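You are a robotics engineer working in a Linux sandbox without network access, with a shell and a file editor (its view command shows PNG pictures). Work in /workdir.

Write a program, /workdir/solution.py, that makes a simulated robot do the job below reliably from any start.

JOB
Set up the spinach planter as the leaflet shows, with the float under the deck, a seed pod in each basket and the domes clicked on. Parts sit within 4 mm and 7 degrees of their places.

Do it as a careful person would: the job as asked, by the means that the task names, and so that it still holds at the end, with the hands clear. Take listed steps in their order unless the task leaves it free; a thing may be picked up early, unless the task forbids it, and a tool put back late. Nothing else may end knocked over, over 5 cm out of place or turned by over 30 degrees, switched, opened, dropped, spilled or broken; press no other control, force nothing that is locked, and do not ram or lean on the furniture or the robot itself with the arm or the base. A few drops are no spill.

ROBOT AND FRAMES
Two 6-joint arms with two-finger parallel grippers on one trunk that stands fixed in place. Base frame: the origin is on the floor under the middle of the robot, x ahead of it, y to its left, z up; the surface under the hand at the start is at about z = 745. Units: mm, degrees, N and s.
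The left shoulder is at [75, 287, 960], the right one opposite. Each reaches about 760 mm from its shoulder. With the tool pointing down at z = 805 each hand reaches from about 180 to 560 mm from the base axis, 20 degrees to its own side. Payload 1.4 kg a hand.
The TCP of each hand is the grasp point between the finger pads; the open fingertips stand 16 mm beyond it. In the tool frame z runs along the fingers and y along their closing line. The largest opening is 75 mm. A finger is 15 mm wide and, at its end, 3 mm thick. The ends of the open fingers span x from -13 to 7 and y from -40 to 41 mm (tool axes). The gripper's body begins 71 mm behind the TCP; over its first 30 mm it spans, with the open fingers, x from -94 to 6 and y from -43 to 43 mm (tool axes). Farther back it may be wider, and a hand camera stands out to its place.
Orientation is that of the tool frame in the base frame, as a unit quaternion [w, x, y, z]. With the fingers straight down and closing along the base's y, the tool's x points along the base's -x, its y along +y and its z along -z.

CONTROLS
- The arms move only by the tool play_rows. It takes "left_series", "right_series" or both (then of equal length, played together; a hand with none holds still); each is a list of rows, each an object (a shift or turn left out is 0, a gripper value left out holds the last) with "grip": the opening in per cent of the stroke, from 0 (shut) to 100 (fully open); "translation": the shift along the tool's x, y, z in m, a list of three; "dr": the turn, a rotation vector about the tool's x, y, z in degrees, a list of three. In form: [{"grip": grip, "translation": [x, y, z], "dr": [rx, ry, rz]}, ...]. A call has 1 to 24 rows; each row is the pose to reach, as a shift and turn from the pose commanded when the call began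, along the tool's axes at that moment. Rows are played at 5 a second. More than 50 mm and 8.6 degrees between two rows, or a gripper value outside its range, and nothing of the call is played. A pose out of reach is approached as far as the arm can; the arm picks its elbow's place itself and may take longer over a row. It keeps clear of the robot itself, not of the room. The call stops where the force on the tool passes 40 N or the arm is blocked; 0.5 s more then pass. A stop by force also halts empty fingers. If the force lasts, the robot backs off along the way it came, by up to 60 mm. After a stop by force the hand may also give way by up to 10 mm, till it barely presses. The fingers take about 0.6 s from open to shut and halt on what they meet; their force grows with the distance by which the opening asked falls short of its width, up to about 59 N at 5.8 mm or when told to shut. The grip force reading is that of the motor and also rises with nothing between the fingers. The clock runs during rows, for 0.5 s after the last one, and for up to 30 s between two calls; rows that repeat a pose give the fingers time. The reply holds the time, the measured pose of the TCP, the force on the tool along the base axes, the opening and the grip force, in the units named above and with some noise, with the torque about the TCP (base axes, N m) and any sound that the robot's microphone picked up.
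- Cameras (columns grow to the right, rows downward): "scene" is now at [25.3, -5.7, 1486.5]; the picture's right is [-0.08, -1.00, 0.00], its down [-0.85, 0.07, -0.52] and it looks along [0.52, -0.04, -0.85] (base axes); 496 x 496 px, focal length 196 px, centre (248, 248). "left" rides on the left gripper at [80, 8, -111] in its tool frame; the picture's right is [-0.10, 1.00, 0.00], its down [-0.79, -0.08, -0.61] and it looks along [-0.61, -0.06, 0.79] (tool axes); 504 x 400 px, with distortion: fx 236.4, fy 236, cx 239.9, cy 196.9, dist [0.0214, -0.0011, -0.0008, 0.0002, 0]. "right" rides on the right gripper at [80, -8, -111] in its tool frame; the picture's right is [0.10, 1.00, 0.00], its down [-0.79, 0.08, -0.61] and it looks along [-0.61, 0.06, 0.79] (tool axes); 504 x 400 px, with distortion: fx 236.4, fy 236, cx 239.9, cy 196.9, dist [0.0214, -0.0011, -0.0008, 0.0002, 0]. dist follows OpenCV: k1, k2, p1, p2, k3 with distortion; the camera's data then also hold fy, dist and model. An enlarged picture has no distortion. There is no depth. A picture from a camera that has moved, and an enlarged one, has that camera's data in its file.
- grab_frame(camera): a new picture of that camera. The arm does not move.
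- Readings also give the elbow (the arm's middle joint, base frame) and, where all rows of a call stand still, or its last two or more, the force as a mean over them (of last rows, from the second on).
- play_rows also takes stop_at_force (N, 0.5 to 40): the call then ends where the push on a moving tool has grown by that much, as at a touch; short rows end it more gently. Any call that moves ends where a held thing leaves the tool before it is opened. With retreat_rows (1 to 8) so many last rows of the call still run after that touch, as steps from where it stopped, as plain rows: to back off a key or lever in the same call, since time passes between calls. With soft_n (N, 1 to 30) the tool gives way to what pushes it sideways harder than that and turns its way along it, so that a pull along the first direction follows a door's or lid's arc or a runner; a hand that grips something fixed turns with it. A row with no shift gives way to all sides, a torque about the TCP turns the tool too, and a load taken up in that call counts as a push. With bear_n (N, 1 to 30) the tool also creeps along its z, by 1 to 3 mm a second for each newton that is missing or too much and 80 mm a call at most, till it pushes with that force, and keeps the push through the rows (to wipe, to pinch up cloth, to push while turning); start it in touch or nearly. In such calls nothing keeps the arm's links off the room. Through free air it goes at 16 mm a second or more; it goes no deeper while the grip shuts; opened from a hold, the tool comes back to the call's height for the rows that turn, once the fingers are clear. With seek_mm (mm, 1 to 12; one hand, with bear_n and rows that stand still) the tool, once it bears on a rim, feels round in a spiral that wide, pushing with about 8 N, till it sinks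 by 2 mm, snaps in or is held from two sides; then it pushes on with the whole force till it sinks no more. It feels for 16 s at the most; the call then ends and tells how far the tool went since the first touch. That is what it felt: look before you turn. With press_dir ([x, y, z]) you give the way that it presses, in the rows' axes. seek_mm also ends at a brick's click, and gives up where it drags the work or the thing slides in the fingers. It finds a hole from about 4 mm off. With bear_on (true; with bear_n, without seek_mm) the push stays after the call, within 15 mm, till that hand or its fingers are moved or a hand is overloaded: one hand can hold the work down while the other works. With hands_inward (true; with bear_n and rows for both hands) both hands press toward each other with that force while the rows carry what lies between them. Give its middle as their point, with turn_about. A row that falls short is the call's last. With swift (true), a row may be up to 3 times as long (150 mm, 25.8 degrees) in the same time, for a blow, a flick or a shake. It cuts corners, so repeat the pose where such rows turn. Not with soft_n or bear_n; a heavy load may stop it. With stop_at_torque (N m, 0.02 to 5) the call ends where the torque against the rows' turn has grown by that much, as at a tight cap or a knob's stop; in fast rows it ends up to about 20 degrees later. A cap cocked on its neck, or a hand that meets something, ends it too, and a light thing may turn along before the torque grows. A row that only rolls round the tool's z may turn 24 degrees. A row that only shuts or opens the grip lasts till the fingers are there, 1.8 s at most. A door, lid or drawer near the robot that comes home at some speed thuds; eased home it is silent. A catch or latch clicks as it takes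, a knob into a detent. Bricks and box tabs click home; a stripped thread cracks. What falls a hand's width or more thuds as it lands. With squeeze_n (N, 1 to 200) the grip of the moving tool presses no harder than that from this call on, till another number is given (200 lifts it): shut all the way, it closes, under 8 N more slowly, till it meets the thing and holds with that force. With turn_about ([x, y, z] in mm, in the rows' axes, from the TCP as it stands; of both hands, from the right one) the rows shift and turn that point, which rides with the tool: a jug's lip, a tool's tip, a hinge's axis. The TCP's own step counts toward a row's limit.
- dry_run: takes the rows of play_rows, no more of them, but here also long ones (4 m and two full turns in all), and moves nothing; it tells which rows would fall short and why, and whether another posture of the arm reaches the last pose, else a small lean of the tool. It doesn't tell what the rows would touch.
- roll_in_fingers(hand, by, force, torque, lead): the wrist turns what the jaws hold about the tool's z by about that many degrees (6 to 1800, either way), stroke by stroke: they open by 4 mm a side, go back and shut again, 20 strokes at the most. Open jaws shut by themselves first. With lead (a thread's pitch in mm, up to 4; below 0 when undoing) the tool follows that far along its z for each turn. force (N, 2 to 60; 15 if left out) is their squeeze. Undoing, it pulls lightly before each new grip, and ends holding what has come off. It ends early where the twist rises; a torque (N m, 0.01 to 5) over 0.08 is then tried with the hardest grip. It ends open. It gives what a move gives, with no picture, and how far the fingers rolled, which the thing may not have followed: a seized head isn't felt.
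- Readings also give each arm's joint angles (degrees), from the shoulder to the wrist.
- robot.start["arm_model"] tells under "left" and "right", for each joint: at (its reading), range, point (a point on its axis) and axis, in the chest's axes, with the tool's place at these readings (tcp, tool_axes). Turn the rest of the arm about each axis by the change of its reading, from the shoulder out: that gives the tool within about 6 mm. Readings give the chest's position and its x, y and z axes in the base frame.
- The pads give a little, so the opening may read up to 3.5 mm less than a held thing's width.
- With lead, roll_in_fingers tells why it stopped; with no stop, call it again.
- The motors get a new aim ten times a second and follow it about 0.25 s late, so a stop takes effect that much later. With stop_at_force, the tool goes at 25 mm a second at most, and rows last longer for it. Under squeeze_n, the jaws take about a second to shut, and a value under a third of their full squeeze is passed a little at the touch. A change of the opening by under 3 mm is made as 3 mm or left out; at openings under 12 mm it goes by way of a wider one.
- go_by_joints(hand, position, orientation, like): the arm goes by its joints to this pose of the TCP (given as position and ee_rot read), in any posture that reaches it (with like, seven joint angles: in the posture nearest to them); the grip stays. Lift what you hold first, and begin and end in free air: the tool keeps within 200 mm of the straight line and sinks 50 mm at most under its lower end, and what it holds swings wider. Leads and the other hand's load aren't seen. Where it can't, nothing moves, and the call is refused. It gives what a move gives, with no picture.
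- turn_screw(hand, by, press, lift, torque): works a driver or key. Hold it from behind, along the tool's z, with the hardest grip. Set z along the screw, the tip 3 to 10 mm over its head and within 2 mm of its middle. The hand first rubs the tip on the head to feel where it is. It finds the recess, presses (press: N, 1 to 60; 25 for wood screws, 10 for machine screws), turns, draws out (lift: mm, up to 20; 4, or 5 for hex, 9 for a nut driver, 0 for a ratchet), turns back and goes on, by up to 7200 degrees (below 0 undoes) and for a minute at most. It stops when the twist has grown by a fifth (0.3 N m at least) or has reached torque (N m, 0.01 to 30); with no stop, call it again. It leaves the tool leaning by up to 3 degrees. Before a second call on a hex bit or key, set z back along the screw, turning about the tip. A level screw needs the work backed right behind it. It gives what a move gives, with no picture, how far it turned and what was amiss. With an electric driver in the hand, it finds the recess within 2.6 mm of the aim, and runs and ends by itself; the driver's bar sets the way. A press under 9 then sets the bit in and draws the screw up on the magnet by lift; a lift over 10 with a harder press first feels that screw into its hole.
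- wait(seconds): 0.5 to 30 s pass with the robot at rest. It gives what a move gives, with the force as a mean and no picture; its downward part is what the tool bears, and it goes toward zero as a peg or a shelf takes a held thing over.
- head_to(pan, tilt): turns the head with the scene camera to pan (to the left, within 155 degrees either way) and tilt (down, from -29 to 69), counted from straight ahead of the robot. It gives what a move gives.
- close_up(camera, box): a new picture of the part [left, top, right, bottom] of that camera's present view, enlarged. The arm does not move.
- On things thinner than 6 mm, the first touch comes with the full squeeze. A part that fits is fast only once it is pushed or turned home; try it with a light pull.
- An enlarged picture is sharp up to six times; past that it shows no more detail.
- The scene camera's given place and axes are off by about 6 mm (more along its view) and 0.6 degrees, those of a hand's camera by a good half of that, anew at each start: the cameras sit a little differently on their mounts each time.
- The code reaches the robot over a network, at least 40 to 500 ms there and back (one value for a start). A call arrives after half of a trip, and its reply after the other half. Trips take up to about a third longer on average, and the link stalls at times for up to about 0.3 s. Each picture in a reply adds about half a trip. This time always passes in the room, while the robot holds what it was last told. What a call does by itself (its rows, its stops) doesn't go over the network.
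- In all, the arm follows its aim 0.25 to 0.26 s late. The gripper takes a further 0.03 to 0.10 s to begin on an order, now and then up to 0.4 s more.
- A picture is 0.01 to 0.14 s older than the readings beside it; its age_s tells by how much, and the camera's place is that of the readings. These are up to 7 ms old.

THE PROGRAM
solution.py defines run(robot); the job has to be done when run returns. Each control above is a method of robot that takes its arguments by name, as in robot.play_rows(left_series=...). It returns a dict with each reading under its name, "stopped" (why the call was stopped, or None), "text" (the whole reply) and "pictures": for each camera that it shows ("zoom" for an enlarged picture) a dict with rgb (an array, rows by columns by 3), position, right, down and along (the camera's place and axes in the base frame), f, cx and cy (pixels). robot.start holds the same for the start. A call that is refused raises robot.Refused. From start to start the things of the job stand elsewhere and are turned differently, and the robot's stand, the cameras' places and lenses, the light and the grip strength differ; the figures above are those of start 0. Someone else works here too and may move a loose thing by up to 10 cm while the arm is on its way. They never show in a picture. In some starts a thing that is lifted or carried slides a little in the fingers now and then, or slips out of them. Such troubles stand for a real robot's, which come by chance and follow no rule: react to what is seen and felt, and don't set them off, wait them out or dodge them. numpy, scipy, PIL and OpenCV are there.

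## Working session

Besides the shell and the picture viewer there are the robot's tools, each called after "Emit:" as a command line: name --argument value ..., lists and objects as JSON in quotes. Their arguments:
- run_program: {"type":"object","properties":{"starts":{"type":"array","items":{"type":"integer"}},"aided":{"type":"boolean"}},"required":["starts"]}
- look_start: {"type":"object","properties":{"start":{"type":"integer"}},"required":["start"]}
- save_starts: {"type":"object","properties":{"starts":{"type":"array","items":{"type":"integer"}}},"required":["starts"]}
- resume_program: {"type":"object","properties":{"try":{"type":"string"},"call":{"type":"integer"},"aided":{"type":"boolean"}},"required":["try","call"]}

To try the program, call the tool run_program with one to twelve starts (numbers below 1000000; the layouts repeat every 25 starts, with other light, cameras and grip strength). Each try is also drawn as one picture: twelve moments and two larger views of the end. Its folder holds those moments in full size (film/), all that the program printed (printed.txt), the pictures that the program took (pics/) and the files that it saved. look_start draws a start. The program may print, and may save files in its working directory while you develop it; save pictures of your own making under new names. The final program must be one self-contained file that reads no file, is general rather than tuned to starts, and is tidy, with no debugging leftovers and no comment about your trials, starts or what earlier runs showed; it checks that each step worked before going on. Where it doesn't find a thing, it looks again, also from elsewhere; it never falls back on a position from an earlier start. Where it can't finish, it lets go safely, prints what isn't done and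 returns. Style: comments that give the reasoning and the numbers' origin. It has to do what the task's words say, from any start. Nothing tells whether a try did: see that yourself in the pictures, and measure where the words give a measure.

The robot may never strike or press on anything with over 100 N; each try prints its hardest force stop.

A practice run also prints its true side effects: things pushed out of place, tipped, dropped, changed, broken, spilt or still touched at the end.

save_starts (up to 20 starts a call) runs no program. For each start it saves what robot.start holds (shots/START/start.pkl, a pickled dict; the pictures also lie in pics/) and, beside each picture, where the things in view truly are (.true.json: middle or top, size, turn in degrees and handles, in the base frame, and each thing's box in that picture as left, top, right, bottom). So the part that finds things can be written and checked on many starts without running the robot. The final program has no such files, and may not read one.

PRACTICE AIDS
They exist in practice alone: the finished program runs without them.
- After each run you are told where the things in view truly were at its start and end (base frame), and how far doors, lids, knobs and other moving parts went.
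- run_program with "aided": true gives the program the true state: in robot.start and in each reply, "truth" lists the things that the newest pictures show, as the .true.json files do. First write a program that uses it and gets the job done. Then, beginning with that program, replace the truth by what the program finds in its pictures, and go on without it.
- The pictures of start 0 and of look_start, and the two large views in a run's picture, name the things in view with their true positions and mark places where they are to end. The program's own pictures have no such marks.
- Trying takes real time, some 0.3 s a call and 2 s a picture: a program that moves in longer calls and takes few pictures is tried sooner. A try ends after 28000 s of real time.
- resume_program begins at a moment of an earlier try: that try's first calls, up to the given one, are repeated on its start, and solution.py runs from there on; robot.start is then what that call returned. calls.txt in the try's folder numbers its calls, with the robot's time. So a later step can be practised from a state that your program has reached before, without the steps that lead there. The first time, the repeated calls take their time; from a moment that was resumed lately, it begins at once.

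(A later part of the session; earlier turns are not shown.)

```bash
cd /workdir && cut -c1-230 runs/013_start3/out.txt | grep -v -e calib -e settle
```

```text
[7] deck 1.0 168 [512.3  74.6 767.2]
[7] light bar 0.7663043478260869 141 [607.8  75.4 757.1]
[10] holder 0.8888888888888888 128 [ 616.4 -211.   757.3] tank [411.8  74.  757. ]
[10] survey 0.93 dome@[ 591. -387.  762.] tilt 0 ERR [  48.9 -189.2  -12.1] true tilt 0
[10] survey 0.93 dome@[ 544. -200.  774.] tilt 0 ERR [ 1.8 -2.5 -0.3] true tilt 0
[10] survey 0.92 dome@[ 427. -258.  774.] tilt 0 ERR [-0.1 -2.6 -0.3] true tilt 0
[10] survey 0.89 pod@[367. 371. 788.] tilt 0 ERR [ 0.8  0.7 -0. ] true tilt 0
[10] survey 0.88 pod@[537. 368. 788.] tilt 0 ERR [ 1.1 -0.1 -0.1] true tilt 0
[10] survey 0.88 dome@[ 471. -172.  774.] tilt 0 ERR [ 1.  -1.8 -0.4] true tilt 0
[10] survey 0.88 pod@[565. 306. 788.] tilt 0 ERR [ 1.3 -0.1 -0.1] true tilt 0
[10] survey 0.86 basket@[639. 307. 784.] tilt 0 ERR [ 1.2 -0.7  0.3] true tilt 0
[10] survey 0.86 float@[ 417. -337.  792.] tilt 0 ERR [ 3.2 -5.6 -0. ] true tilt 0
[10] survey 0.85 pod@[324. 362. 776.] tilt 1 ERR [ 0.8  0.6 -0.1] true tilt 0
[10] survey 0.84 basket@[365. 471. 772.] tilt 1 ERR [ 0.7 -0.1  0.4] true tilt 0
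[10] survey 0.83 basket@[549. 484. 772.] tilt 0 ERR [ 0.8 -0.8  0.3] true tilt 0
[10] survey 0.82 basket@[424. 393. 784.] tilt 1 ERR [0.8 0.3 0.3] true tilt 0
[26] [ 0.3  0.1 -0.  -0.2 -0.3 -4.  -8.   2.3  1.8 -0.1 -0.3  0.2  1.  -2.6  2.7 -0.1  0.2 -0.   0.   0.   0.3  0.6]
[44] [ 0.3  0.4  0.4  0.8 -0.6 -1.4  4.7 -0.8  2.6 -0.4 -1.   0.2 -0.6 -1.3 -4.5  0.1 -0.1  0.   0.   0.   0.4  0.4]
[44] ===== 0 float
[44] plan right 2.1 [ 417.3 -336.8  767. ] tilt 0 q [  0.  29. 105.  46.   0. -73.] 29 hold [ 0.  0. 76.] 0
[46] again 0.88 [-4.4  4.7  0.9] float@[ 413. -332.  793.] tilt 1 ERR [-1.2 -0.6  0.9] true tilt 0
[46] plan right 1.7 [ 412.9 -332.1  767.9] tilt 1 q [  2.  28. 106.  45.   1. -72.] 29 hold [ 0.  0. 76.] 0
[48] close 0.88 80 0.4 [ 0.3  0.   0.8  0.2 -0.   0. ] float@[ 413. -332.  794.] tilt 1 ERR [-0.9 -0.7  1.7] true tilt 0
[50] grip [-0.6 -0.1 -0.1  0.1  0.1  0.2] width 8.7 0.0 moved [-0.1 -0.  -0.2 -0.   0.   0. ]
[51] lift [-0.1 -0.8 -0.8  0.4  0.3  0.3] [0.5, 0.1, -3.7]
[52] held 0.96 48 2.8 [ 0.8  0.7 -1.1  0.1 -0.1 -0. ] float@[ 411. -333.  812.] tilt 1 ERR [-1.3 -0.7  1.5] true tilt 0
[54] held 0.98 52 0.1 [-0.1  0.1 -0.1 -0.1 -0.3 -0. ] float@[352. -39. 889.] tilt 1 ERR [-1.1 -0.1  0.4] true tilt 1
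[54] tank 0.92 162 0.8 [-0.2  0.   0.3  0.1 -0.  -0.1]
[54] place q [  48.   24.   88.   67.   -1. -102.] drop 7.0 open 25
[55] at 16 [-0.7 -0.9  0.3 -0.1  0.1 -0.3]
[56] in [-0.5 -1.   0.2 -0.2  0.   0.4] [0.8, 0.2, 1.2]
[59] tank 0.9 259 1.6 [ 0.1 -0.1  0.8  0.1  0.1 -0.1]
[59] placed 0.67 56 [-2.2  0.9  0.2 -0.1  1.7  0. ] TRUE (array([   0., -114.,   51.]), 0, None, [])
[59] ===== 1 deck
[59] plan left 6.4 [512.3  74.6 775.2] tilt 0 q [ -23.   61.   57.   63.    0. -109.] 71 hold [ 0.  0. 16.] 0
[63] again deck 0.99 164 [-0.8  0.5  0.7 -0.1 -0.   0.1] deck@[511.  75. 776.] tilt 0 ERR [-0.4 -0.2  1. ] true tilt 0
[63] plan left 5.6 [511.4  75.1 776. ] tilt 0 q [ -22.   61.   57.   63.    0. -109.] 71 hold [ 0.  0. 16.] 0
[65] close 0.98 160 0.8 [-0.   0.5  0.3 -0.1  0.1 -0. ] deck@[511.  76. 776.] tilt 0 ERR [-0.4  0.4  1.2] true tilt 0
[68] grip [-0.3 -0.4  0.1 -0.1  0.1 -0.1] width 56.6 51.8 moved [-0.4  0.1 -1.3 -0.   0.  -0. ]
[69] lift [-0.1 -1.1 -0.5  0.3 -0.2 -0.3] [0.7, -0.3, -2.6]
[70] held 0.92 95 1.5 [ 1.  -0.  -1.  -0.2  0.1 -0.1] deck@[510.  76. 795.] tilt 1 ERR [-0.7 -0.7  2.6] true tilt 1
[72] held 0.69 71 0.2 [ 0.1 -0.2  0.1  0.2  0.2  0.1] deck@[491.  75. 875.] tilt 0 ERR [-0.8 -1.4  2.2] true tilt 1
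[72] tank 1.0 59 2.0 [-0.8 -0.8  1.2  0.   0.1  0.1]
[72] place q [ -23.   51.   52.   77.    0. -109.] drop 6.0 open 74
[76] at 40.0 [-0.3  0.3 -0.5  0.3 -0.3  0.1]
[83] at 11.0 [-1.   1.  -0.6 -0.4  0.1 -0. ]
[84] in [ 1.4  0.2  1.2 -0.  -0.3  0.1] [-1.8, 1.2, -0.8]
[87] tank 0.79 110 1.9 [-0.6  0.6  1.   0.  -0.   0.2]
[87] placed 0.74 121 [ 0.4 -1.3  1.4 -0.4  0.4 -0. ] TRUE (array([ 1.,  0., 70.]), 0, None, [])
[87] ===== 2 basket
[87] plan left 3.5 [424.4 393.5 792.8] tilt 1 q [ 19.  36.  97.  47.   1. -66.] 64 hold [ 0.  0. 46.] 0
[89] again 0.87 [0.1 1.  2.1] basket@[424. 394. 786.] tilt 0 ERR [0.8 1.2 2.4] true tilt 0
[89] plan left 3.4 [424.5 394.4 794.9] tilt 0 q [ 19.  36.  96.  48.   0. -66.] 64 hold [ 0.  0. 46.] 0
[91] close 0.61 53 1.8 [ 0.1 -1.8  0.5 -0.1  0.1 -0. ] basket@[425. 393. 787.] tilt 1 ERR [ 0.9 -0.5  3. ] true tilt 0
[93] grip [-0.2 -0.4 -0.9 -0.1 -0.1  0.1] width 43.7 0.2 moved [-0.3 -0.7 -0.5 -0.2  0.1 -0.2]
[94] lift [-0.1 -1.  -0.6  0.6 -0.4 -0.4] [-0.3, -0.4, -2.0]
[95] held 0.59 45 2.5 [ 0.5  0.4  1.5 -0.9  0.6  0. ] basket@[424. 395. 804.] tilt 2 ERR [0.3 1.3 0.9] true tilt 0
[97] held 0.87 25 4.7 [ 1.5  0.  -0.1 -0.   2.4  0. ] basket@[412.  12. 877.] tilt 2 ERR [-0.5  0.8  0.5] true tilt 2
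[97] tank 0.75 126 3.4 [-0.9 -0.6  1.3 -0.1 -0.   0.1]
[97] place q [-35.  43.  62.  74.  -0. -91.] drop 9.0 open 58
[98] at 43.5 [ 0.2 -0.   0.4  0.1 -0.3 -0.2]
[99] in [-0.1 -1.3  0.3 -0.1 -0.  -0.2] [-0.6, 0.0, 0.5]
[102] tank 0.86 192 2.3 [-0.6 -1.2  1.2  0.   0.1  0.1]
[102] placed 0.74 48 [ 0.   2.1 -0.4  1.4  0.2  0. ] TRUE (array([  0., -62.,  65.]), 0, None, [])
[102] ===== 6 pod
[102] plan left 3.6 [537.1 367.6 791.9] tilt 0 q [  12.   53.   65.   62.    1. -104.] 46 hold [ 0.  0. 54.] 0
[104] again 0.98 [-1.  -0.  -0.2] pod@[536. 368. 788.] tilt 1 ERR [ 0.2 -0.1 -0.3] true tilt 0
[104] plan left 3.5 [536.2 367.6 791.7] tilt 1 q [  12.   53.   66.   62.    1. -103.] 46 hold [ 0.  0. 54.] 0
[106] close 0.9 89 1.1 [-0.3  0.9  0.7 -0.2 -0.  -0. ] pod@[536. 369. 788.] tilt 1 ERR [-0.1  0.9  0.4] true tilt 0
[108] PRINT the fingers closed to 31 mm on the pod
[114] survey 0.93 dome@[ 544. -200.  774.] tilt 0 ERR [ 1.6 -2.3 -0.2] true tilt 0
[114] survey 0.92 dome@[ 427. -258.  774.] tilt 0 ERR [-0.3 -2.6 -0.3] true tilt 0
[114] survey 0.91 dome@[ 471. -172.  774.] tilt 0 ERR [ 0.9 -2.  -0.4] true tilt 0
[114] survey 0.9 dome@[ 591. -387.  762.] tilt 0 ERR [  49.  -189.4  -12.1] true tilt 0
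[114] survey 0.89 pod@[367. 371. 788.] tilt 0 ERR [ 0.7  0.7 -0.1] true tilt 0
[114] survey 0.88 pod@[537. 368. 788.] tilt 0 ERR [ 1.2  0.  -0.1] true tilt 0
[114] survey 0.88 pod@[565. 306. 788.] tilt 0 ERR [ 1.2 -0.2 -0.1] true tilt 0
[114] survey 0.87 basket@[639. 307. 784.] tilt 0 ERR [ 1.2 -0.6  0.3] true tilt 0
[114] survey 0.84 basket@[549. 484. 772.] tilt 0 ERR [ 0.8 -0.8  0.3] true tilt 0
[114] survey 0.82 basket@[365. 471. 772.] tilt 1 ERR [ 0.7 -0.   0.4] true tilt 0
[114] survey 0.82 pod@[324. 362. 776.] tilt 1 ERR [ 0.8  0.7 -0. ] true tilt 0
[114] plan left 4.4 [366.7 371.2 791.9] tilt 0 q [ 17.  27. 110.  43.   1. -38.] 46 hold [ 0.  0. 54.] 0
[116] again 0.97 [ 0.7  0.1 -0. ] pod@[367. 371. 788.] tilt 1 ERR [ 1.3  0.9 -0.1] true tilt 0
[116] plan left 3.6 [367.3 371.3 791.9] tilt 1 q [ 17.  28. 109.  44.   1. -38.] 46 hold [ 0.  0. 54.] 0
[118] close 0.94 91 0.7 [-0.4 -0.1  0.4  0.   0.  -0. ] pod@[367. 371. 788.] tilt 1 ERR [1.  0.8 0.3] true tilt 0
[120] PRINT the fingers closed to 31 mm on the pod
[126] survey 0.96 dome@[ 544. -200.  774.] tilt 0 ERR [ 1.7 -2.5 -0.3] true tilt 0
[126] survey 0.93 dome@[ 471. -172.  774.] tilt 0 ERR [ 0.9 -1.9 -0.4] true tilt 0
[126] survey 0.93 dome@[ 427. -258.  774.] tilt 0 ERR [-0.3 -2.5 -0.3] true tilt 0
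[126] survey 0.91 dome@[ 591. -387.  762.] tilt 0 ERR [  48.9 -189.4  -12.1] true tilt 0
[126] survey 0.89 pod@[366. 371. 788.] tilt 0 ERR [ 0.5  0.8 -0.1] true tilt 0
[126] survey 0.88 pod@[537. 368. 788.] tilt 0 ERR [ 1.2 -0.  -0.1] true tilt 0
[126] survey 0.88 pod@[565. 306. 788.] tilt 0 ERR [ 1.3 -0.2 -0.1] true tilt 0
[126] survey 0.86 basket@[639. 307. 784.] tilt 0 ERR [ 1.2 -0.7  0.3] true tilt 0
[126] survey 0.85 pod@[324. 362. 776.] tilt 1 ERR [ 0.8  0.7 -0. ] true tilt 0
[126] survey 0.84 basket@[549. 484. 772.] tilt 0 ERR [ 0.8 -0.8  0.3] true tilt 0
[126] survey 0.83 basket@[365. 471. 772.] tilt 1 ERR [ 0.6 -0.1  0.4] true tilt 0
[126] plan left 4.4 [366.4 371.2 791.9] tilt 0 q [ 17.  27. 110.  43.   1. -38.] 46 hold [ 0.  0. 54.] 0
[128] again 0.97 [ 0.7 -0.2  0.2] pod@[367. 371. 788.] tilt 1 ERR [1.2 0.6 0.1] true tilt 0
[128] plan left 3.6 [367.2 371.  792.1] tilt 1 q [ 17.  28. 109.  44.   1. -38.] 46 hold [ 0.  0. 54.] 0
[130] close 0.93 91 0.8 [-0.3  0.3  0.4  0.   0.1 -0. ] pod@[367. 371. 788.] tilt 1 ERR [0.9 0.9 0.5] true tilt 0
[132] PRINT the fingers closed to 32 mm on the pod
[138] survey 0.93 dome@[ 544. -200.  774.] tilt 0 ERR [ 1.6 -2.4 -0.2] true tilt 0
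[138] survey 0.92 dome@[ 427. -258.  774.] tilt 0 ERR [-0.3 -2.3 -0.4] true tilt 0
[138] survey 0.91 dome@[ 471. -172.  774.] tilt 0 ERR [ 1.  -1.8 -0.4] true tilt 0
[138] survey 0.91 dome@[ 591. -387.  762.] tilt 0 ERR [  48.9 -189.2  -12.1] true tilt 0
[138] survey 0.89 pod@[537. 368. 788.] tilt 0 ERR [ 1.2 -0.  -0.1] true tilt 0
[138] survey 0.88 pod@[366. 371. 788.] tilt 0 ERR [ 0.5  0.8 -0.1] true tilt 0
[138] survey 0.88 pod@[565. 306. 788.] tilt 0 ERR [ 1.3 -0.2 -0.1] true tilt 0
[138] survey 0.87 basket@[639. 307. 784.] tilt 0 ERR [ 1.2 -0.6  0.3] true tilt 0
[138] survey 0.85 basket@[549. 484. 772.] tilt 0 ERR [ 0.7 -0.8  0.3] true tilt 0
[138] survey 0.84 pod@[324. 362. 776.] tilt 1 ERR [ 0.8  0.6 -0. ] true tilt 0
[138] survey 0.82 basket@[365. 471. 772.] tilt 1 ERR [ 0.7 -0.   0.4] true tilt 0
[138] ===== 13 dome
[138] plan right 5.0 [ 426.9 -258.2  772.9] tilt 0 q [ -4.  40. 102.  41.  -9.  72.] 65 hold [ 0.5  0.  18. ] 10
[140] again 0.89 [ 0.2 -0.1 -0.1] dome@[ 427. -258.  774.] tilt 1 ERR [-0.1 -2.4 -0.4] true tilt 0
[140] plan right 4.0 [ 427.1 -258.3  772.8] tilt 1 q [ -5.  40. 101.  42.  -9.  72.] 65 hold [ 0.5  0.  18. ] 10
[142] close 0.51 40 3.4 [-0.4 -0.  -0.2  2.7  0.5 -0. ] dome@[ 427. -259.  773.] tilt 3 ERR [-0.3 -3.2 -0.6] true tilt 0
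[144] grip [-0.5  0.3  0.3  0.1  0.3 -0.1] width 42.9 27.3 moved [-0.2 -0.2  0.2 -0.1 -0.1 -0.1]
[145] lift [ 0.1 -0.9 -0.5  0.1 -0.  -0.3] [0.2, 0.1, -2.6]
[146] held 0.44 19 5.2 [ 1.3  0.8 -2.4  0.2  0.3  0. ] dome@[ 426. -257.  794.] tilt 1 ERR [-1.5 -1.2  1.3] true tilt 1
[148] held 0.66 27 2.0 [ 1.3  0.7 -0.5  0.1  2.5 -0. ] dome@[471.  15. 890.] tilt 3 ERR [-0.8 -1.2 -1.9] true tilt 1
[148] tank 0.69 130 1.8 [ 0.5  1.2  1.2 -0.1  0.  -0.2]
[148] place q [ 29.  55.  45.  76. -11. 105.] drop 0.0 open 58
[149] at 19 [-0.4  0.2 -0.5 -0.2  0.1  0. ]
[150] in [-0.3  1.   4.4  0.2 -0.1 -0. ] [1.1, -1.2, 3.2]
[151] push 5 [-0.6  0.2  3.1 -0.2 -0.1  0.2] [1.2, 0.9, 8.9]
[152] push 10 [-0.9 -0.1  1.9 -0.   0.2 -0.2] [1.5, 0.7, 14.0]
[153] push 15 [-1.8 -0.9  0.2 -0.2  0.4  0.2] [0.3, 1.3, 17.3]
[154] push 20 [-3.6 -2.5 -2.9 -0.6  0.8  0. ] [0.3, 0.2, 21.5]
[155] push 25 [-5.6 -4.2 -9.1 -0.9  1.2  0.2] [-1.1, 0.7, 26.8]
[156] HEARD  stopped in row 2 (right hand): the arm was blocked; the commanded pose is now the measured one
[156] PRINT the right arm was stopped: stopped in row 2 (right hand): the arm was blocked; the commanded pose is now the measured one
[163] survey 0.9 dome@[ 544. -200.  774.] tilt 0 ERR [ 1.4 -2.4 -0.2] true tilt 0
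[163] survey 0.9 dome@[ 591. -387.  762.] tilt 0 ERR [  49.  -189.3  -12.1] true tilt 0
[163] survey 0.89 pod@[366. 371. 788.] tilt 1 ERR [ 0.5  0.9 -0.1] true tilt 0
[163] survey 0.88 dome@[ 471. -172.  774.] tilt 0 ERR [ 0.8 -1.7 -0.4] true tilt 0
[163] survey 0.88 pod@[537. 368. 788.] tilt 0 ERR [ 1.1 -0.1 -0.1] true tilt 0
[163] survey 0.87 pod@[565. 306. 788.] tilt 0 ERR [ 1.3 -0.2 -0.1] true tilt 0
[163] survey 0.87 basket@[639. 307. 784.] tilt 0 ERR [ 1.2 -0.7  0.3] true tilt 0
[163] survey 0.84 basket@[549. 484. 772.] tilt 0 ERR [ 0.7 -0.8  0.3] true tilt 0
[163] survey 0.83 pod@[324. 362. 776.] tilt 1 ERR [ 0.8  0.7 -0. ] true tilt 0
[163] survey 0.82 basket@[365. 471. 772.] tilt 1 ERR [ 0.7 -0.   0.4] true tilt 0
[163] plan right 5.0 [ 470.8 -172.   772.9] tilt 0 q [  8.  48.  87.  46. -10.  84.] 65 hold [ 0.5  0.  18. ] 10
[165] again 0.86 [-0.4 -1.7 -0.2] dome@[ 470. -174.  773.] tilt 0 ERR [ 0.4 -3.4 -0.6] true tilt 0
[165] plan right 3.9 [ 470.5 -173.7  772.7] tilt 0 q [  7.  47.  88.  45. -10.  84.] 65 hold [ 0.5  0.  18. ] 10
[167] close 0.51 40 0.2 [-0.3  0.2 -0.1 -0.5 -0.1 -0. ] dome@[ 470. -173.  773.] tilt 0 ERR [ 0.  -3.  -0.7] true tilt 0
[169] grip [-0.5  0.3  0.7 -0.1 -0.   0.1] width 42.0 23.9 moved [ 0.   0.2  0.8  0.1 -0.1  0. ]
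[170] lift [-0.4 -1.  -0.3  0.2  0.1 -0.1] [-0.1, 0.0, -0.7]
[171] held 0.41 18 4.9 [ 2.1  0.9 -1.6 -0.3  3.8 -0. ] dome@[ 470. -174.  791.] tilt 4 ERR [-0.2 -2.3  0.4] true tilt 1
[173] held 0.76 31 6.9 [ 2.2  0.8 -1.9  0.2  3.4  0. ] dome@[471.  14. 891.] tilt 3 ERR [-0.6 -0.6  0.2] true tilt 2
[173] tank 0.52 97 1.6 [ 0.8  1.5  0.8 -0.1  0.  -0.3]
[173] place q [ 30.  55.  45.  76. -10. 106.] drop 0.0 open 58
[180] at 19 [18.5 10.3 11.9  2.4 -4.3  0.8]
[181] in [30.  18.4 22.   4.4 -6.7 -0.9] [4.8, 0.2, 5.4]
[182] push 5 [33.2 16.8 15.2  4.  -7.5 -0.9] [3.8, -0.4, 7.3]
[183] push 10 [38.8 15.8 10.7  3.4 -8.3 -1.2] [3.0, -0.6, 9.8]
[184] push 15 [39.1 14.3  8.   2.9 -8.4 -1.6] [4.7, 2.1, 13.6]
[185] HEARD heard: snap None
[185] push 20 [41.2 11.  -3.8  1.7 -8.4 -2.6] [6.3, 0.0, 15.7]
[186] HEARD  stopped in row 2 (right hand): the arm was blocked (hand on something outside); the commanded pose is now the measured one
[186] PRINT the right arm was stopped: stopped in row 2 (right hand): the arm was blocked (hand on something outside); the commanded pose is now the measured one
[193] survey 0.95 dome@[ 544. -200.  774.] tilt 0 ERR [ 1.4 -2.3 -0.2] true tilt 0
[193] survey 0.93 dome@[ 591. -387.  762.] tilt 0 ERR [  49.  -189.2  -12.1] true tilt 0
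[193] survey 0.89 pod@[366. 371. 788.] tilt 0 ERR [ 0.4  0.9 -0.1] true tilt 0
[193] survey 0.88 pod@[537. 368. 788.] tilt 0 ERR [ 1.1  0.  -0.1] true tilt 0
[193] survey 0.87 pod@[565. 306. 788.] tilt 0 ERR [ 1.1 -0.2 -0.1] true tilt 0
[193] survey 0.86 basket@[639. 307. 784.] tilt 0 ERR [ 1.2 -0.6  0.3] true tilt 0
[193] survey 0.84 basket@[549. 484. 772.] tilt 0 ERR [ 0.7 -0.8  0.3] true tilt 0
[193] survey 0.83 dome@[565.  22. 774.] tilt 0 ERR [12.6 -0.9 -5.3] true tilt 91
[193] survey 0.82 basket@[365. 471. 772.] tilt 1 ERR [ 0.6 -0.   0.4] true tilt 0
[193] survey 0.82 pod@[324. 362. 776.] tilt 1 ERR [ 0.8  0.7 -0. ] true tilt 0
[193] plan right 5.1 [ 543.8 -199.6  773. ] tilt 0 q [  16.   57.   66.   55.    0. -102.] 65 hold [ 0.  0. 15.] 0
[196] again 0.82 [-3.4  2.   0.7] dome@[ 540. -198.  774.] tilt 0 ERR [-2.  -0.3  0.5] true tilt 0
[196] plan right 3.6 [ 540.4 -197.7  773.7] tilt 0 q [  17.   57.   68.   55.   -0. -102.] 65 hold [ 0.  0. 15.] 0
[198] close 0.73 56 0.6 [-0.5  0.   0.5 -0.3  0.8 -0. ] dome@[ 540. -198.  775.] tilt 1 ERR [-2.3 -0.2  1. ] true tilt 0
[200] grip [-0.2 -1.   0.6  0.   0.   0.1] width 41.6 32.2 moved [-0.   0.2 -0.7  0.1 -0.1  0. ]
[201] lift [ 0.4 -0.9 -0.6  0.4  0.3  0.1] [0.3, -0.3, -1.1]
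[202] held 0.64 30 11.9 [ 3.3  0.  -3.4  1.2  1.8 -0.1] dome@[ 541. -200.  795.] tilt 2 ERR [ 0.3 -1.2  4.2] true tilt 1
[202] PRINT no place for the hands to pass the dome
[209] survey 0.96 dome@[ 542. -200.  774.] tilt 0 ERR [ 1.3 -2.  -0.3] true tilt 0
[209] survey 0.92 dome@[ 591. -387.  762.] tilt 0 ERR [  50.9 -188.2  -12.1] true tilt 0
[209] survey 0.89 pod@[366. 371. 788.] tilt 0 ERR [ 0.4  0.8 -0.1] true tilt 0
[209] survey 0.88 pod@[537. 368. 788.] tilt 0 ERR [ 1.1 -0.  -0.1] true tilt 0
[209] survey 0.88 pod@[565. 306. 788.] tilt 0 ERR [ 1.1 -0.3 -0.1] true tilt 0
[209] survey 0.87 basket@[639. 307. 784.] tilt 0 ERR [ 1.2 -0.7  0.3] true tilt 0
[209] survey 0.84 dome@[565.  22. 774.] tilt 0 ERR [12.8 -0.9 -5.3] true tilt 91
[209] survey 0.84 basket@[549. 484. 772.] tilt 0 ERR [ 0.8 -0.8  0.3] true tilt 0
[209] survey 0.83 pod@[324. 362. 776.] tilt 1 ERR [ 0.8  0.7 -0.1] true tilt 0
[209] survey 0.82 basket@[365. 471. 772.] tilt 1 ERR [ 0.7 -0.   0.4] true tilt 0
[209] ===== 14 post
[209] plan right 4.0 [ 616.7 -248.   857. ] tilt 0 q [ -5.  50.  66.  37. -44. -53.] 34 hold [  0.   0. 115.] 50
[212] again post 0.71 35 [-1.8  0.7  1.7  1.1 -0.8 -0. ] post@[ 614. -249.  859.] tilt 1 ERR [-2.5 -3.8  1.7] true tilt 0
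[212] plan right 3.1 [ 613.6 -249.2  858.7] tilt 1 q [ -6.  49.  69.  35. -45. -53.] 34 hold [  0.   0. 115.] 50
[214] close 0.68 26 1.1 [-0.   0.4  0.  -0.1  0.1  0. ] post@[ 614. -249.  859.] tilt 1 ERR [-2.4 -3.3  1.7] true tilt 0
[216] grip [-0.2  0.7 -0.5  0.   0.4  0. ] width 12.7 52.0 moved [ 0.1 -0.   0.2  0.  -0.1 -0. ]
[217] lift [-0.4 -1.  -0.2  0.6 -0.1 -0.3] [3.5, -1.0, 0.4]
[218] held 0.95 18 1.4 [-1.   0.7  1.2 -0.  -0.6  0.1] post@[ 615. -250.  907.] tilt 2 ERR [-1.7 -3.3  2.7] true tilt 0
[221] held 0.78 18 0.9 [-1.5  1.   1.8 -0.4 -1.   0.5] post@[407. 239. 934.] tilt 1 ERR [ 2.  -2.3  3.4] true tilt 3
[221] tank 0.0 0 0.0 [0. 0. 0. 0. 0. 0.]
[221] place q [56. 52. 46. 31. -3. -1.] drop -0.0 open 30
[228] at 54 [-0.5  0.6 -1.7 -0.2 -0.1  0.8]
[229] post@[408. 240. 929.] tilt 0 ERR [-1.  -1.4  3.3] true tilt 3
[231] in [ 2.8  0.9  9.6  0.3 -0.5 -0.3] [0.3, 1.9, 4.2]
[232] push 3 [ 0.8  1.4  4.8  0.4 -0.3 -0.1] [1.3, 2.5, 7.5]
[233] push 6 [-0.3  0.8  2.4  0.2 -0.1  0. ] [-2.4, -2.6, 6.2]
[234] push 10 [-2.7 -1.1 -2.3 -0.3  0.3  0.1] [-1.8, -4.1, 9.1]
[235] HEARD  stopped in row 3 (right hand): the arm was blocked; the commanded pose is now the measured one
[235] PRINT the right arm was stopped: stopped in row 3 (right hand): the arm was blocked; the commanded pose is now the measured one
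[243] survey 0.93 dome@[ 542. -201.  774.] tilt 0 ERR [ 1.3 -2.1 -0.3] true tilt 0
[243] survey 0.9 dome@[ 591. -387.  762.] tilt 0 ERR [  50.9 -188.3  -12.1] true tilt 0
[243] survey 0.89 pod@[366. 371. 788.] tilt 1 ERR [ 0.5  0.8 -0.1] true tilt 0
[243] survey 0.87 basket@[639. 307. 784.] tilt 0 ERR [ 1.2 -0.7  0.3] true tilt 0
[243] survey 0.87 pod@[565. 306. 788.] tilt 0 ERR [ 1.2 -0.  -0.1] true tilt 0
[243] survey 0.87 pod@[537. 368. 788.] tilt 0 ERR [ 1.2  0.  -0.1] true tilt 0
[243] survey 0.84 basket@[549. 484. 772.] tilt 0 ERR [ 0.8 -0.8  0.3] true tilt 0
[243] survey 0.83 pod@[324. 362. 776.] tilt 1 ERR [ 0.8  0.6 -0. ] true tilt 0
[243] survey 0.83 dome@[565.  22. 774.] tilt 0 ERR [12.7 -0.8 -5.3] true tilt 91
[243] survey 0.83 basket@[365. 471. 772.] tilt 1 ERR [ 0.6 -0.1  0.4] true tilt 0
[243] plan right 4.1 [ 616.1 -174.   857. ] tilt 0 q [  3.  48.  70.  28. -40. -43.] 34 hold [  0.   0. 115.] 50
[246] again post 0.65 32 [-1.9  0.8  1.8  0.6 -0.5  0. ] post@[ 613. -174.  859.] tilt 1 ERR [-1.7 -2.8  1.8] true tilt 0
[246] plan right 3.0 [ 613.3 -174.2  858.8] tilt 1 q [  3.  47.  72.  26. -40. -42.] 34 hold [  0.   0. 115.] 50
[248] close 0.76 29 1.2 [-0.   0.5  0.  -0.   0.   0. ] post@[ 613. -174.  859.] tilt 1 ERR [-1.7 -2.3  1.8] true tilt 0
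[250] grip [-1.1 -0.4  0.5 -0.1  0.4 -0.2] width 12.7 52.2 moved [ 0.2 -0.1  0.4  0.  -0.1 -0.1]
[251] lift [ 0.1 -1.2 -0.7  0.3 -0.6 -0.2] [-0.5, -0.7, -1.8]
[252] held 1.0 19 1.4 [-0.6  0.8  0.7 -0.  -0.3  0.1] post@[ 613. -173.  900.] tilt 1 ERR [-1.2 -1.8  2. ] true tilt 1
[254] held 0.96 22 0.4 [ 1.5 -0.2 -1.8  0.1  1.2 -0.1] post@[421. 240. 957.] tilt 3 ERR [-3.7  0.8  1.2] true tilt 3
[254] tank 0.0 0 0.0 [0. 0. 0. 0. 0. 0.]
[254] place q [ 53.  53.  40.  34. -15. -13.] drop -0.0 open 30
[261] at 54 [13.9  7.  16.9  2.2 -2.2  1.1]
[262] post@[419. 242. 948.] tilt 3 ERR [-3.8  0.4 -0.1] true tilt 4
[264] in [18.5  4.1 17.8  2.  -2.3 -1.7] [2.0, -1.8, 3.3]
[265] push 3 [11.3 -4.6 -1.7 -0.1 -1.1 -1.4] [3.2, -0.1, 2.6]
[266] push 6 [10.7 -5.  -7.8 -0.5 -0.8 -1.4] [0.0, -2.9, 3.0]
[267] HEARD  stopped in row 2 (right hand): the arm was blocked (hand on something outside); the commanded pose is now the measured one
[267] PRINT the right arm was stopped: stopped in row 2 (right hand): the arm was blocked (hand on something outside); the commanded pose is now the measured one
[275] survey 0.91 dome@[ 542. -200.  774.] tilt 0 ERR [ 1.1 -2.  -0.3] true tilt 0
[275] survey 0.89 pod@[366. 371. 788.] tilt 0 ERR [ 0.3  0.9 -0. ] true tilt 0
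[275] survey 0.89 dome@[ 591. -387.  762.] tilt 0 ERR [  50.9 -188.2  -12.1] true tilt 0
[275] survey 0.87 basket@[639. 307. 784.] tilt 0 ERR [ 1.2 -0.6  0.3] true tilt 0
[275] survey 0.87 pod@[537. 368. 788.] tilt 0 ERR [ 1.1  0.1 -0.1] true tilt 0
[275] survey 0.84 dome@[565.  22. 774.] tilt 0 ERR [12.6 -0.9 -5.3] true tilt 91
[275] survey 0.84 basket@[549. 484. 772.] tilt 0 ERR [ 0.8 -0.8  0.3] true tilt 0
[275] survey 0.82 basket@[365. 471. 772.] tilt 1 ERR [ 0.7 -0.   0.4] true tilt 0
[275] survey 0.82 pod@[324. 363. 776.] tilt 1 ERR [ 0.8  0.7 -0. ] true tilt 0
[275] PRINT no way to bring a post to its place
[278] survey 0.89 dome@[ 542. -200.  774.] tilt 0 ERR [ 1.3 -1.8 -0.3] true tilt 0
[278] survey 0.88 pod@[366. 371. 788.] tilt 0 ERR [ 0.3  0.9 -0. ] true tilt 0
[278] survey 0.88 dome@[ 591. -387.  762.] tilt 0 ERR [  51.1 -188.1  -12. ] true tilt 0
[278] survey 0.86 basket@[639. 307. 784.] tilt 0 ERR [ 1.2 -0.5  0.3] true tilt 0
[278] survey 0.86 pod@[537. 368. 788.] tilt 0 ERR [ 1.1  0.1 -0.1] true tilt 0
[278] survey 0.84 basket@[549. 484. 772.] tilt 0 ERR [ 0.7 -0.8  0.3] true tilt 0
[278] survey 0.84 pod@[324. 362. 776.] tilt 1 ERR [ 0.8  0.6 -0. ] true tilt 0
[278] survey 0.83 dome@[565.  22. 774.] tilt 0 ERR [12.8 -0.8 -5.3] true tilt 91
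[278] survey 0.83 basket@[365. 471. 772.] tilt 1 ERR [ 0.7 -0.   0.4] true tilt 0
[278] ===== 15 post
[278] PRINT no way to bring a post to its place
[281] survey 0.91 dome@[ 542. -200.  774.] tilt 0 ERR [ 1.3 -2.1 -0.3] true tilt 0
[281] survey 0.88 pod@[366. 371. 788.] tilt 1 ERR [ 0.3  0.9 -0. ] true tilt 0
[281] survey 0.88 dome@[ 591. -387.  762.] tilt 0 ERR [  50.9 -188.4  -12.1] true tilt 0
[281] survey 0.86 basket@[639. 307. 784.] tilt 0 ERR [ 1.2 -0.6  0.3] true tilt 0
[281] survey 0.86 pod@[537. 368. 788.] tilt 0 ERR [ 1.1  0.1 -0.1] true tilt 0
[281] survey 0.85 dome@[565.  22. 774.] tilt 0 ERR [12.7 -0.9 -5.3] true tilt 91
[281] survey 0.84 basket@[549. 484. 772.] tilt 0 ERR [ 0.7 -0.8  0.3] true tilt 0
[281] survey 0.84 basket@[365. 471. 772.] tilt 1 ERR [ 0.7 -0.   0.4] true tilt 0
[281] survey 0.82 pod@[324. 362. 776.] tilt 1 ERR [ 0.8  0.6 -0. ] true tilt 0
[281] PRINT no way to bring a post to its place
[284] survey 0.9 dome@[ 591. -387.  762.] tilt 0 ERR [  51.  -188.1  -12.1] true tilt 0
[284] survey 0.89 dome@[ 542. -200.  774.] tilt 0 ERR [ 1.4 -1.9 -0.3] true tilt 0
[284] survey 0.88 pod@[366. 371. 788.] tilt 0 ERR [ 0.3  0.9 -0. ] true tilt 0
[284] survey 0.87 pod@[537. 368. 788.] tilt 0 ERR [ 1.1  0.1 -0.1] true tilt 0
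[284] survey 0.87 basket@[639. 307. 784.] tilt 0 ERR [ 1.1 -0.7  0.3] true tilt 0
[284] survey 0.84 pod@[324. 362. 776.] tilt 1 ERR [ 0.8  0.6 -0. ] true tilt 0
[284] survey 0.84 dome@[565.  22. 774.] tilt 0 ERR [12.7 -0.9 -5.3] true tilt 91
[284] survey 0.84 basket@[549. 484. 772.] tilt 0 ERR [ 0.7 -0.8  0.3] true tilt 0
[284] survey 0.83 basket@[365. 471. 772.] tilt 1 ERR [ 0.7 -0.   0.4] true tilt 0
[284] PRINT no way to bring a post to its place
[287] survey 0.93 dome@[ 542. -200.  774.] tilt 0 ERR [ 1.2 -2.  -0.3] true tilt 0
[287] survey 0.9 dome@[ 591. -387.  762.] tilt 0 ERR [  51.  -188.2  -12.1] true tilt 0
[287] survey 0.89 pod@[366. 371. 788.] tilt 1 ERR [ 0.3  0.9 -0. ] true tilt 0
[287] survey 0.86 pod@[537. 368. 788.] tilt 0 ERR [ 1.2  0.1 -0.1] true tilt 0
[287] survey 0.86 basket@[639. 307. 784.] tilt 0 ERR [ 1.2 -0.6  0.3] true tilt 0
[287] survey 0.85 basket@[549. 484. 772.] tilt 0 ERR [ 0.7 -0.8  0.3] true tilt 0
[287] survey 0.84 pod@[324. 362. 776.] tilt 1 ERR [ 0.8  0.7 -0. ] true tilt 0
[287] survey 0.84 dome@[565.  22. 774.] tilt 0 ERR [12.6 -0.9 -5.3] true tilt 91
[287] survey 0.83 basket@[365. 471. 772.] tilt 1 ERR [ 0.6 -0.   0.4] true tilt 0
[287] ===== 16 light bar
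[287] plan left 6.9 [607.8  75.4 786.1] tilt 0 q [-11.  78.  34.  54.  28. -99.] 68 hold [ 0.  0. 26.] 30
[289] again light bar 1.0 107 [-1.9 -0.1  1.4  0.1  0.1 -0. ] light bar@[606.  75. 777.] tilt 0 ERR [-0.8 -1.2  1.5] true tilt 0
[289] plan left 5.8 [606.   75.3 787.5] tilt 0 q [-12.  77.  35.  54.  28. -99.] 68 hold [ 0.  0. 26.] 30
[291] close 1.0 89 1.3 [-1.3 -0.   0.3  0.3  0.7 -0.1] light bar@[605.  75. 778.] tilt 1 ERR [-1.9 -1.3  1.8] true tilt 0
[296] grip [ 2.9 -0.9  5.3  0.1 -0.2 -0.1] width 48.8 51.4 moved [ 0.1 -0.1  0.4 -0.   0.2 -0. ]
[297] lift [-0.2 -1.9  1.4 -0.2 -0.1  0.1] [3.8, -0.8, -2.0]
[298] held 0.79 44 7.8 [-3.1 -0.4  0.3 -0.8 -4.3 -1. ] light bar@[609.  77. 783.] tilt 8 ERR [2.1 0.2 1.2] true tilt 1
[300] held 0.9 47 1.3 [ 0.1  0.3  1.5 -0.5  1.6 -0.2] light bar@[ 491.   73. 1011.] tilt 2 ERR [ 1.6 -1.7 -0.5] true tilt 9
[300] tank 0.53 107 1.3 [-1.7 -1.3  0.3 -0.   0.  -0.1]
[300] place q [ -13.   39.   52.   79.   34. -102.] drop 0.0 open 66
[307] at 24 [-0.1  0.1 -0.7 -0.1 -0.2  0.1]
[308] light bar@[ 409.   72. 1005.] tilt 0 ERR [ 2.  -0.9 -0.5] true tilt 7
[310] in [ 0.6 -0.3 -1.9 -0.   0.2 -0. ] [0.6, 1.2, -0.7]
[311] push 3 [ -0.4   2.2 -10.6   0.8   0.1  -0.1] [3.3, 0.3, 0.3]
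[312] push 6 [  2.    6.  -19.8   2.1  -0.6   0.2] [1.4, -0.5, 1.6]
[313] push 10 [  5.1  10.2 -30.    5.   -1.9   0.4] [0.8, -2.5, 11.0]
[314] push 15 [  8.4  13.4 -35.5   5.9  -2.8   0.7] [0.4, -6.5, 21.9]
[318] tank 1.0 31 0.8 [-0.3  1.   0.3  0.   0.   0. ]
[318] placed 0.58 57 [-0.  -0.1 -1.4 -3.   2.8  0.2] TRUE (array([  5.,  -3., 185.]), 11, None, [])
[320] PRINT done
```

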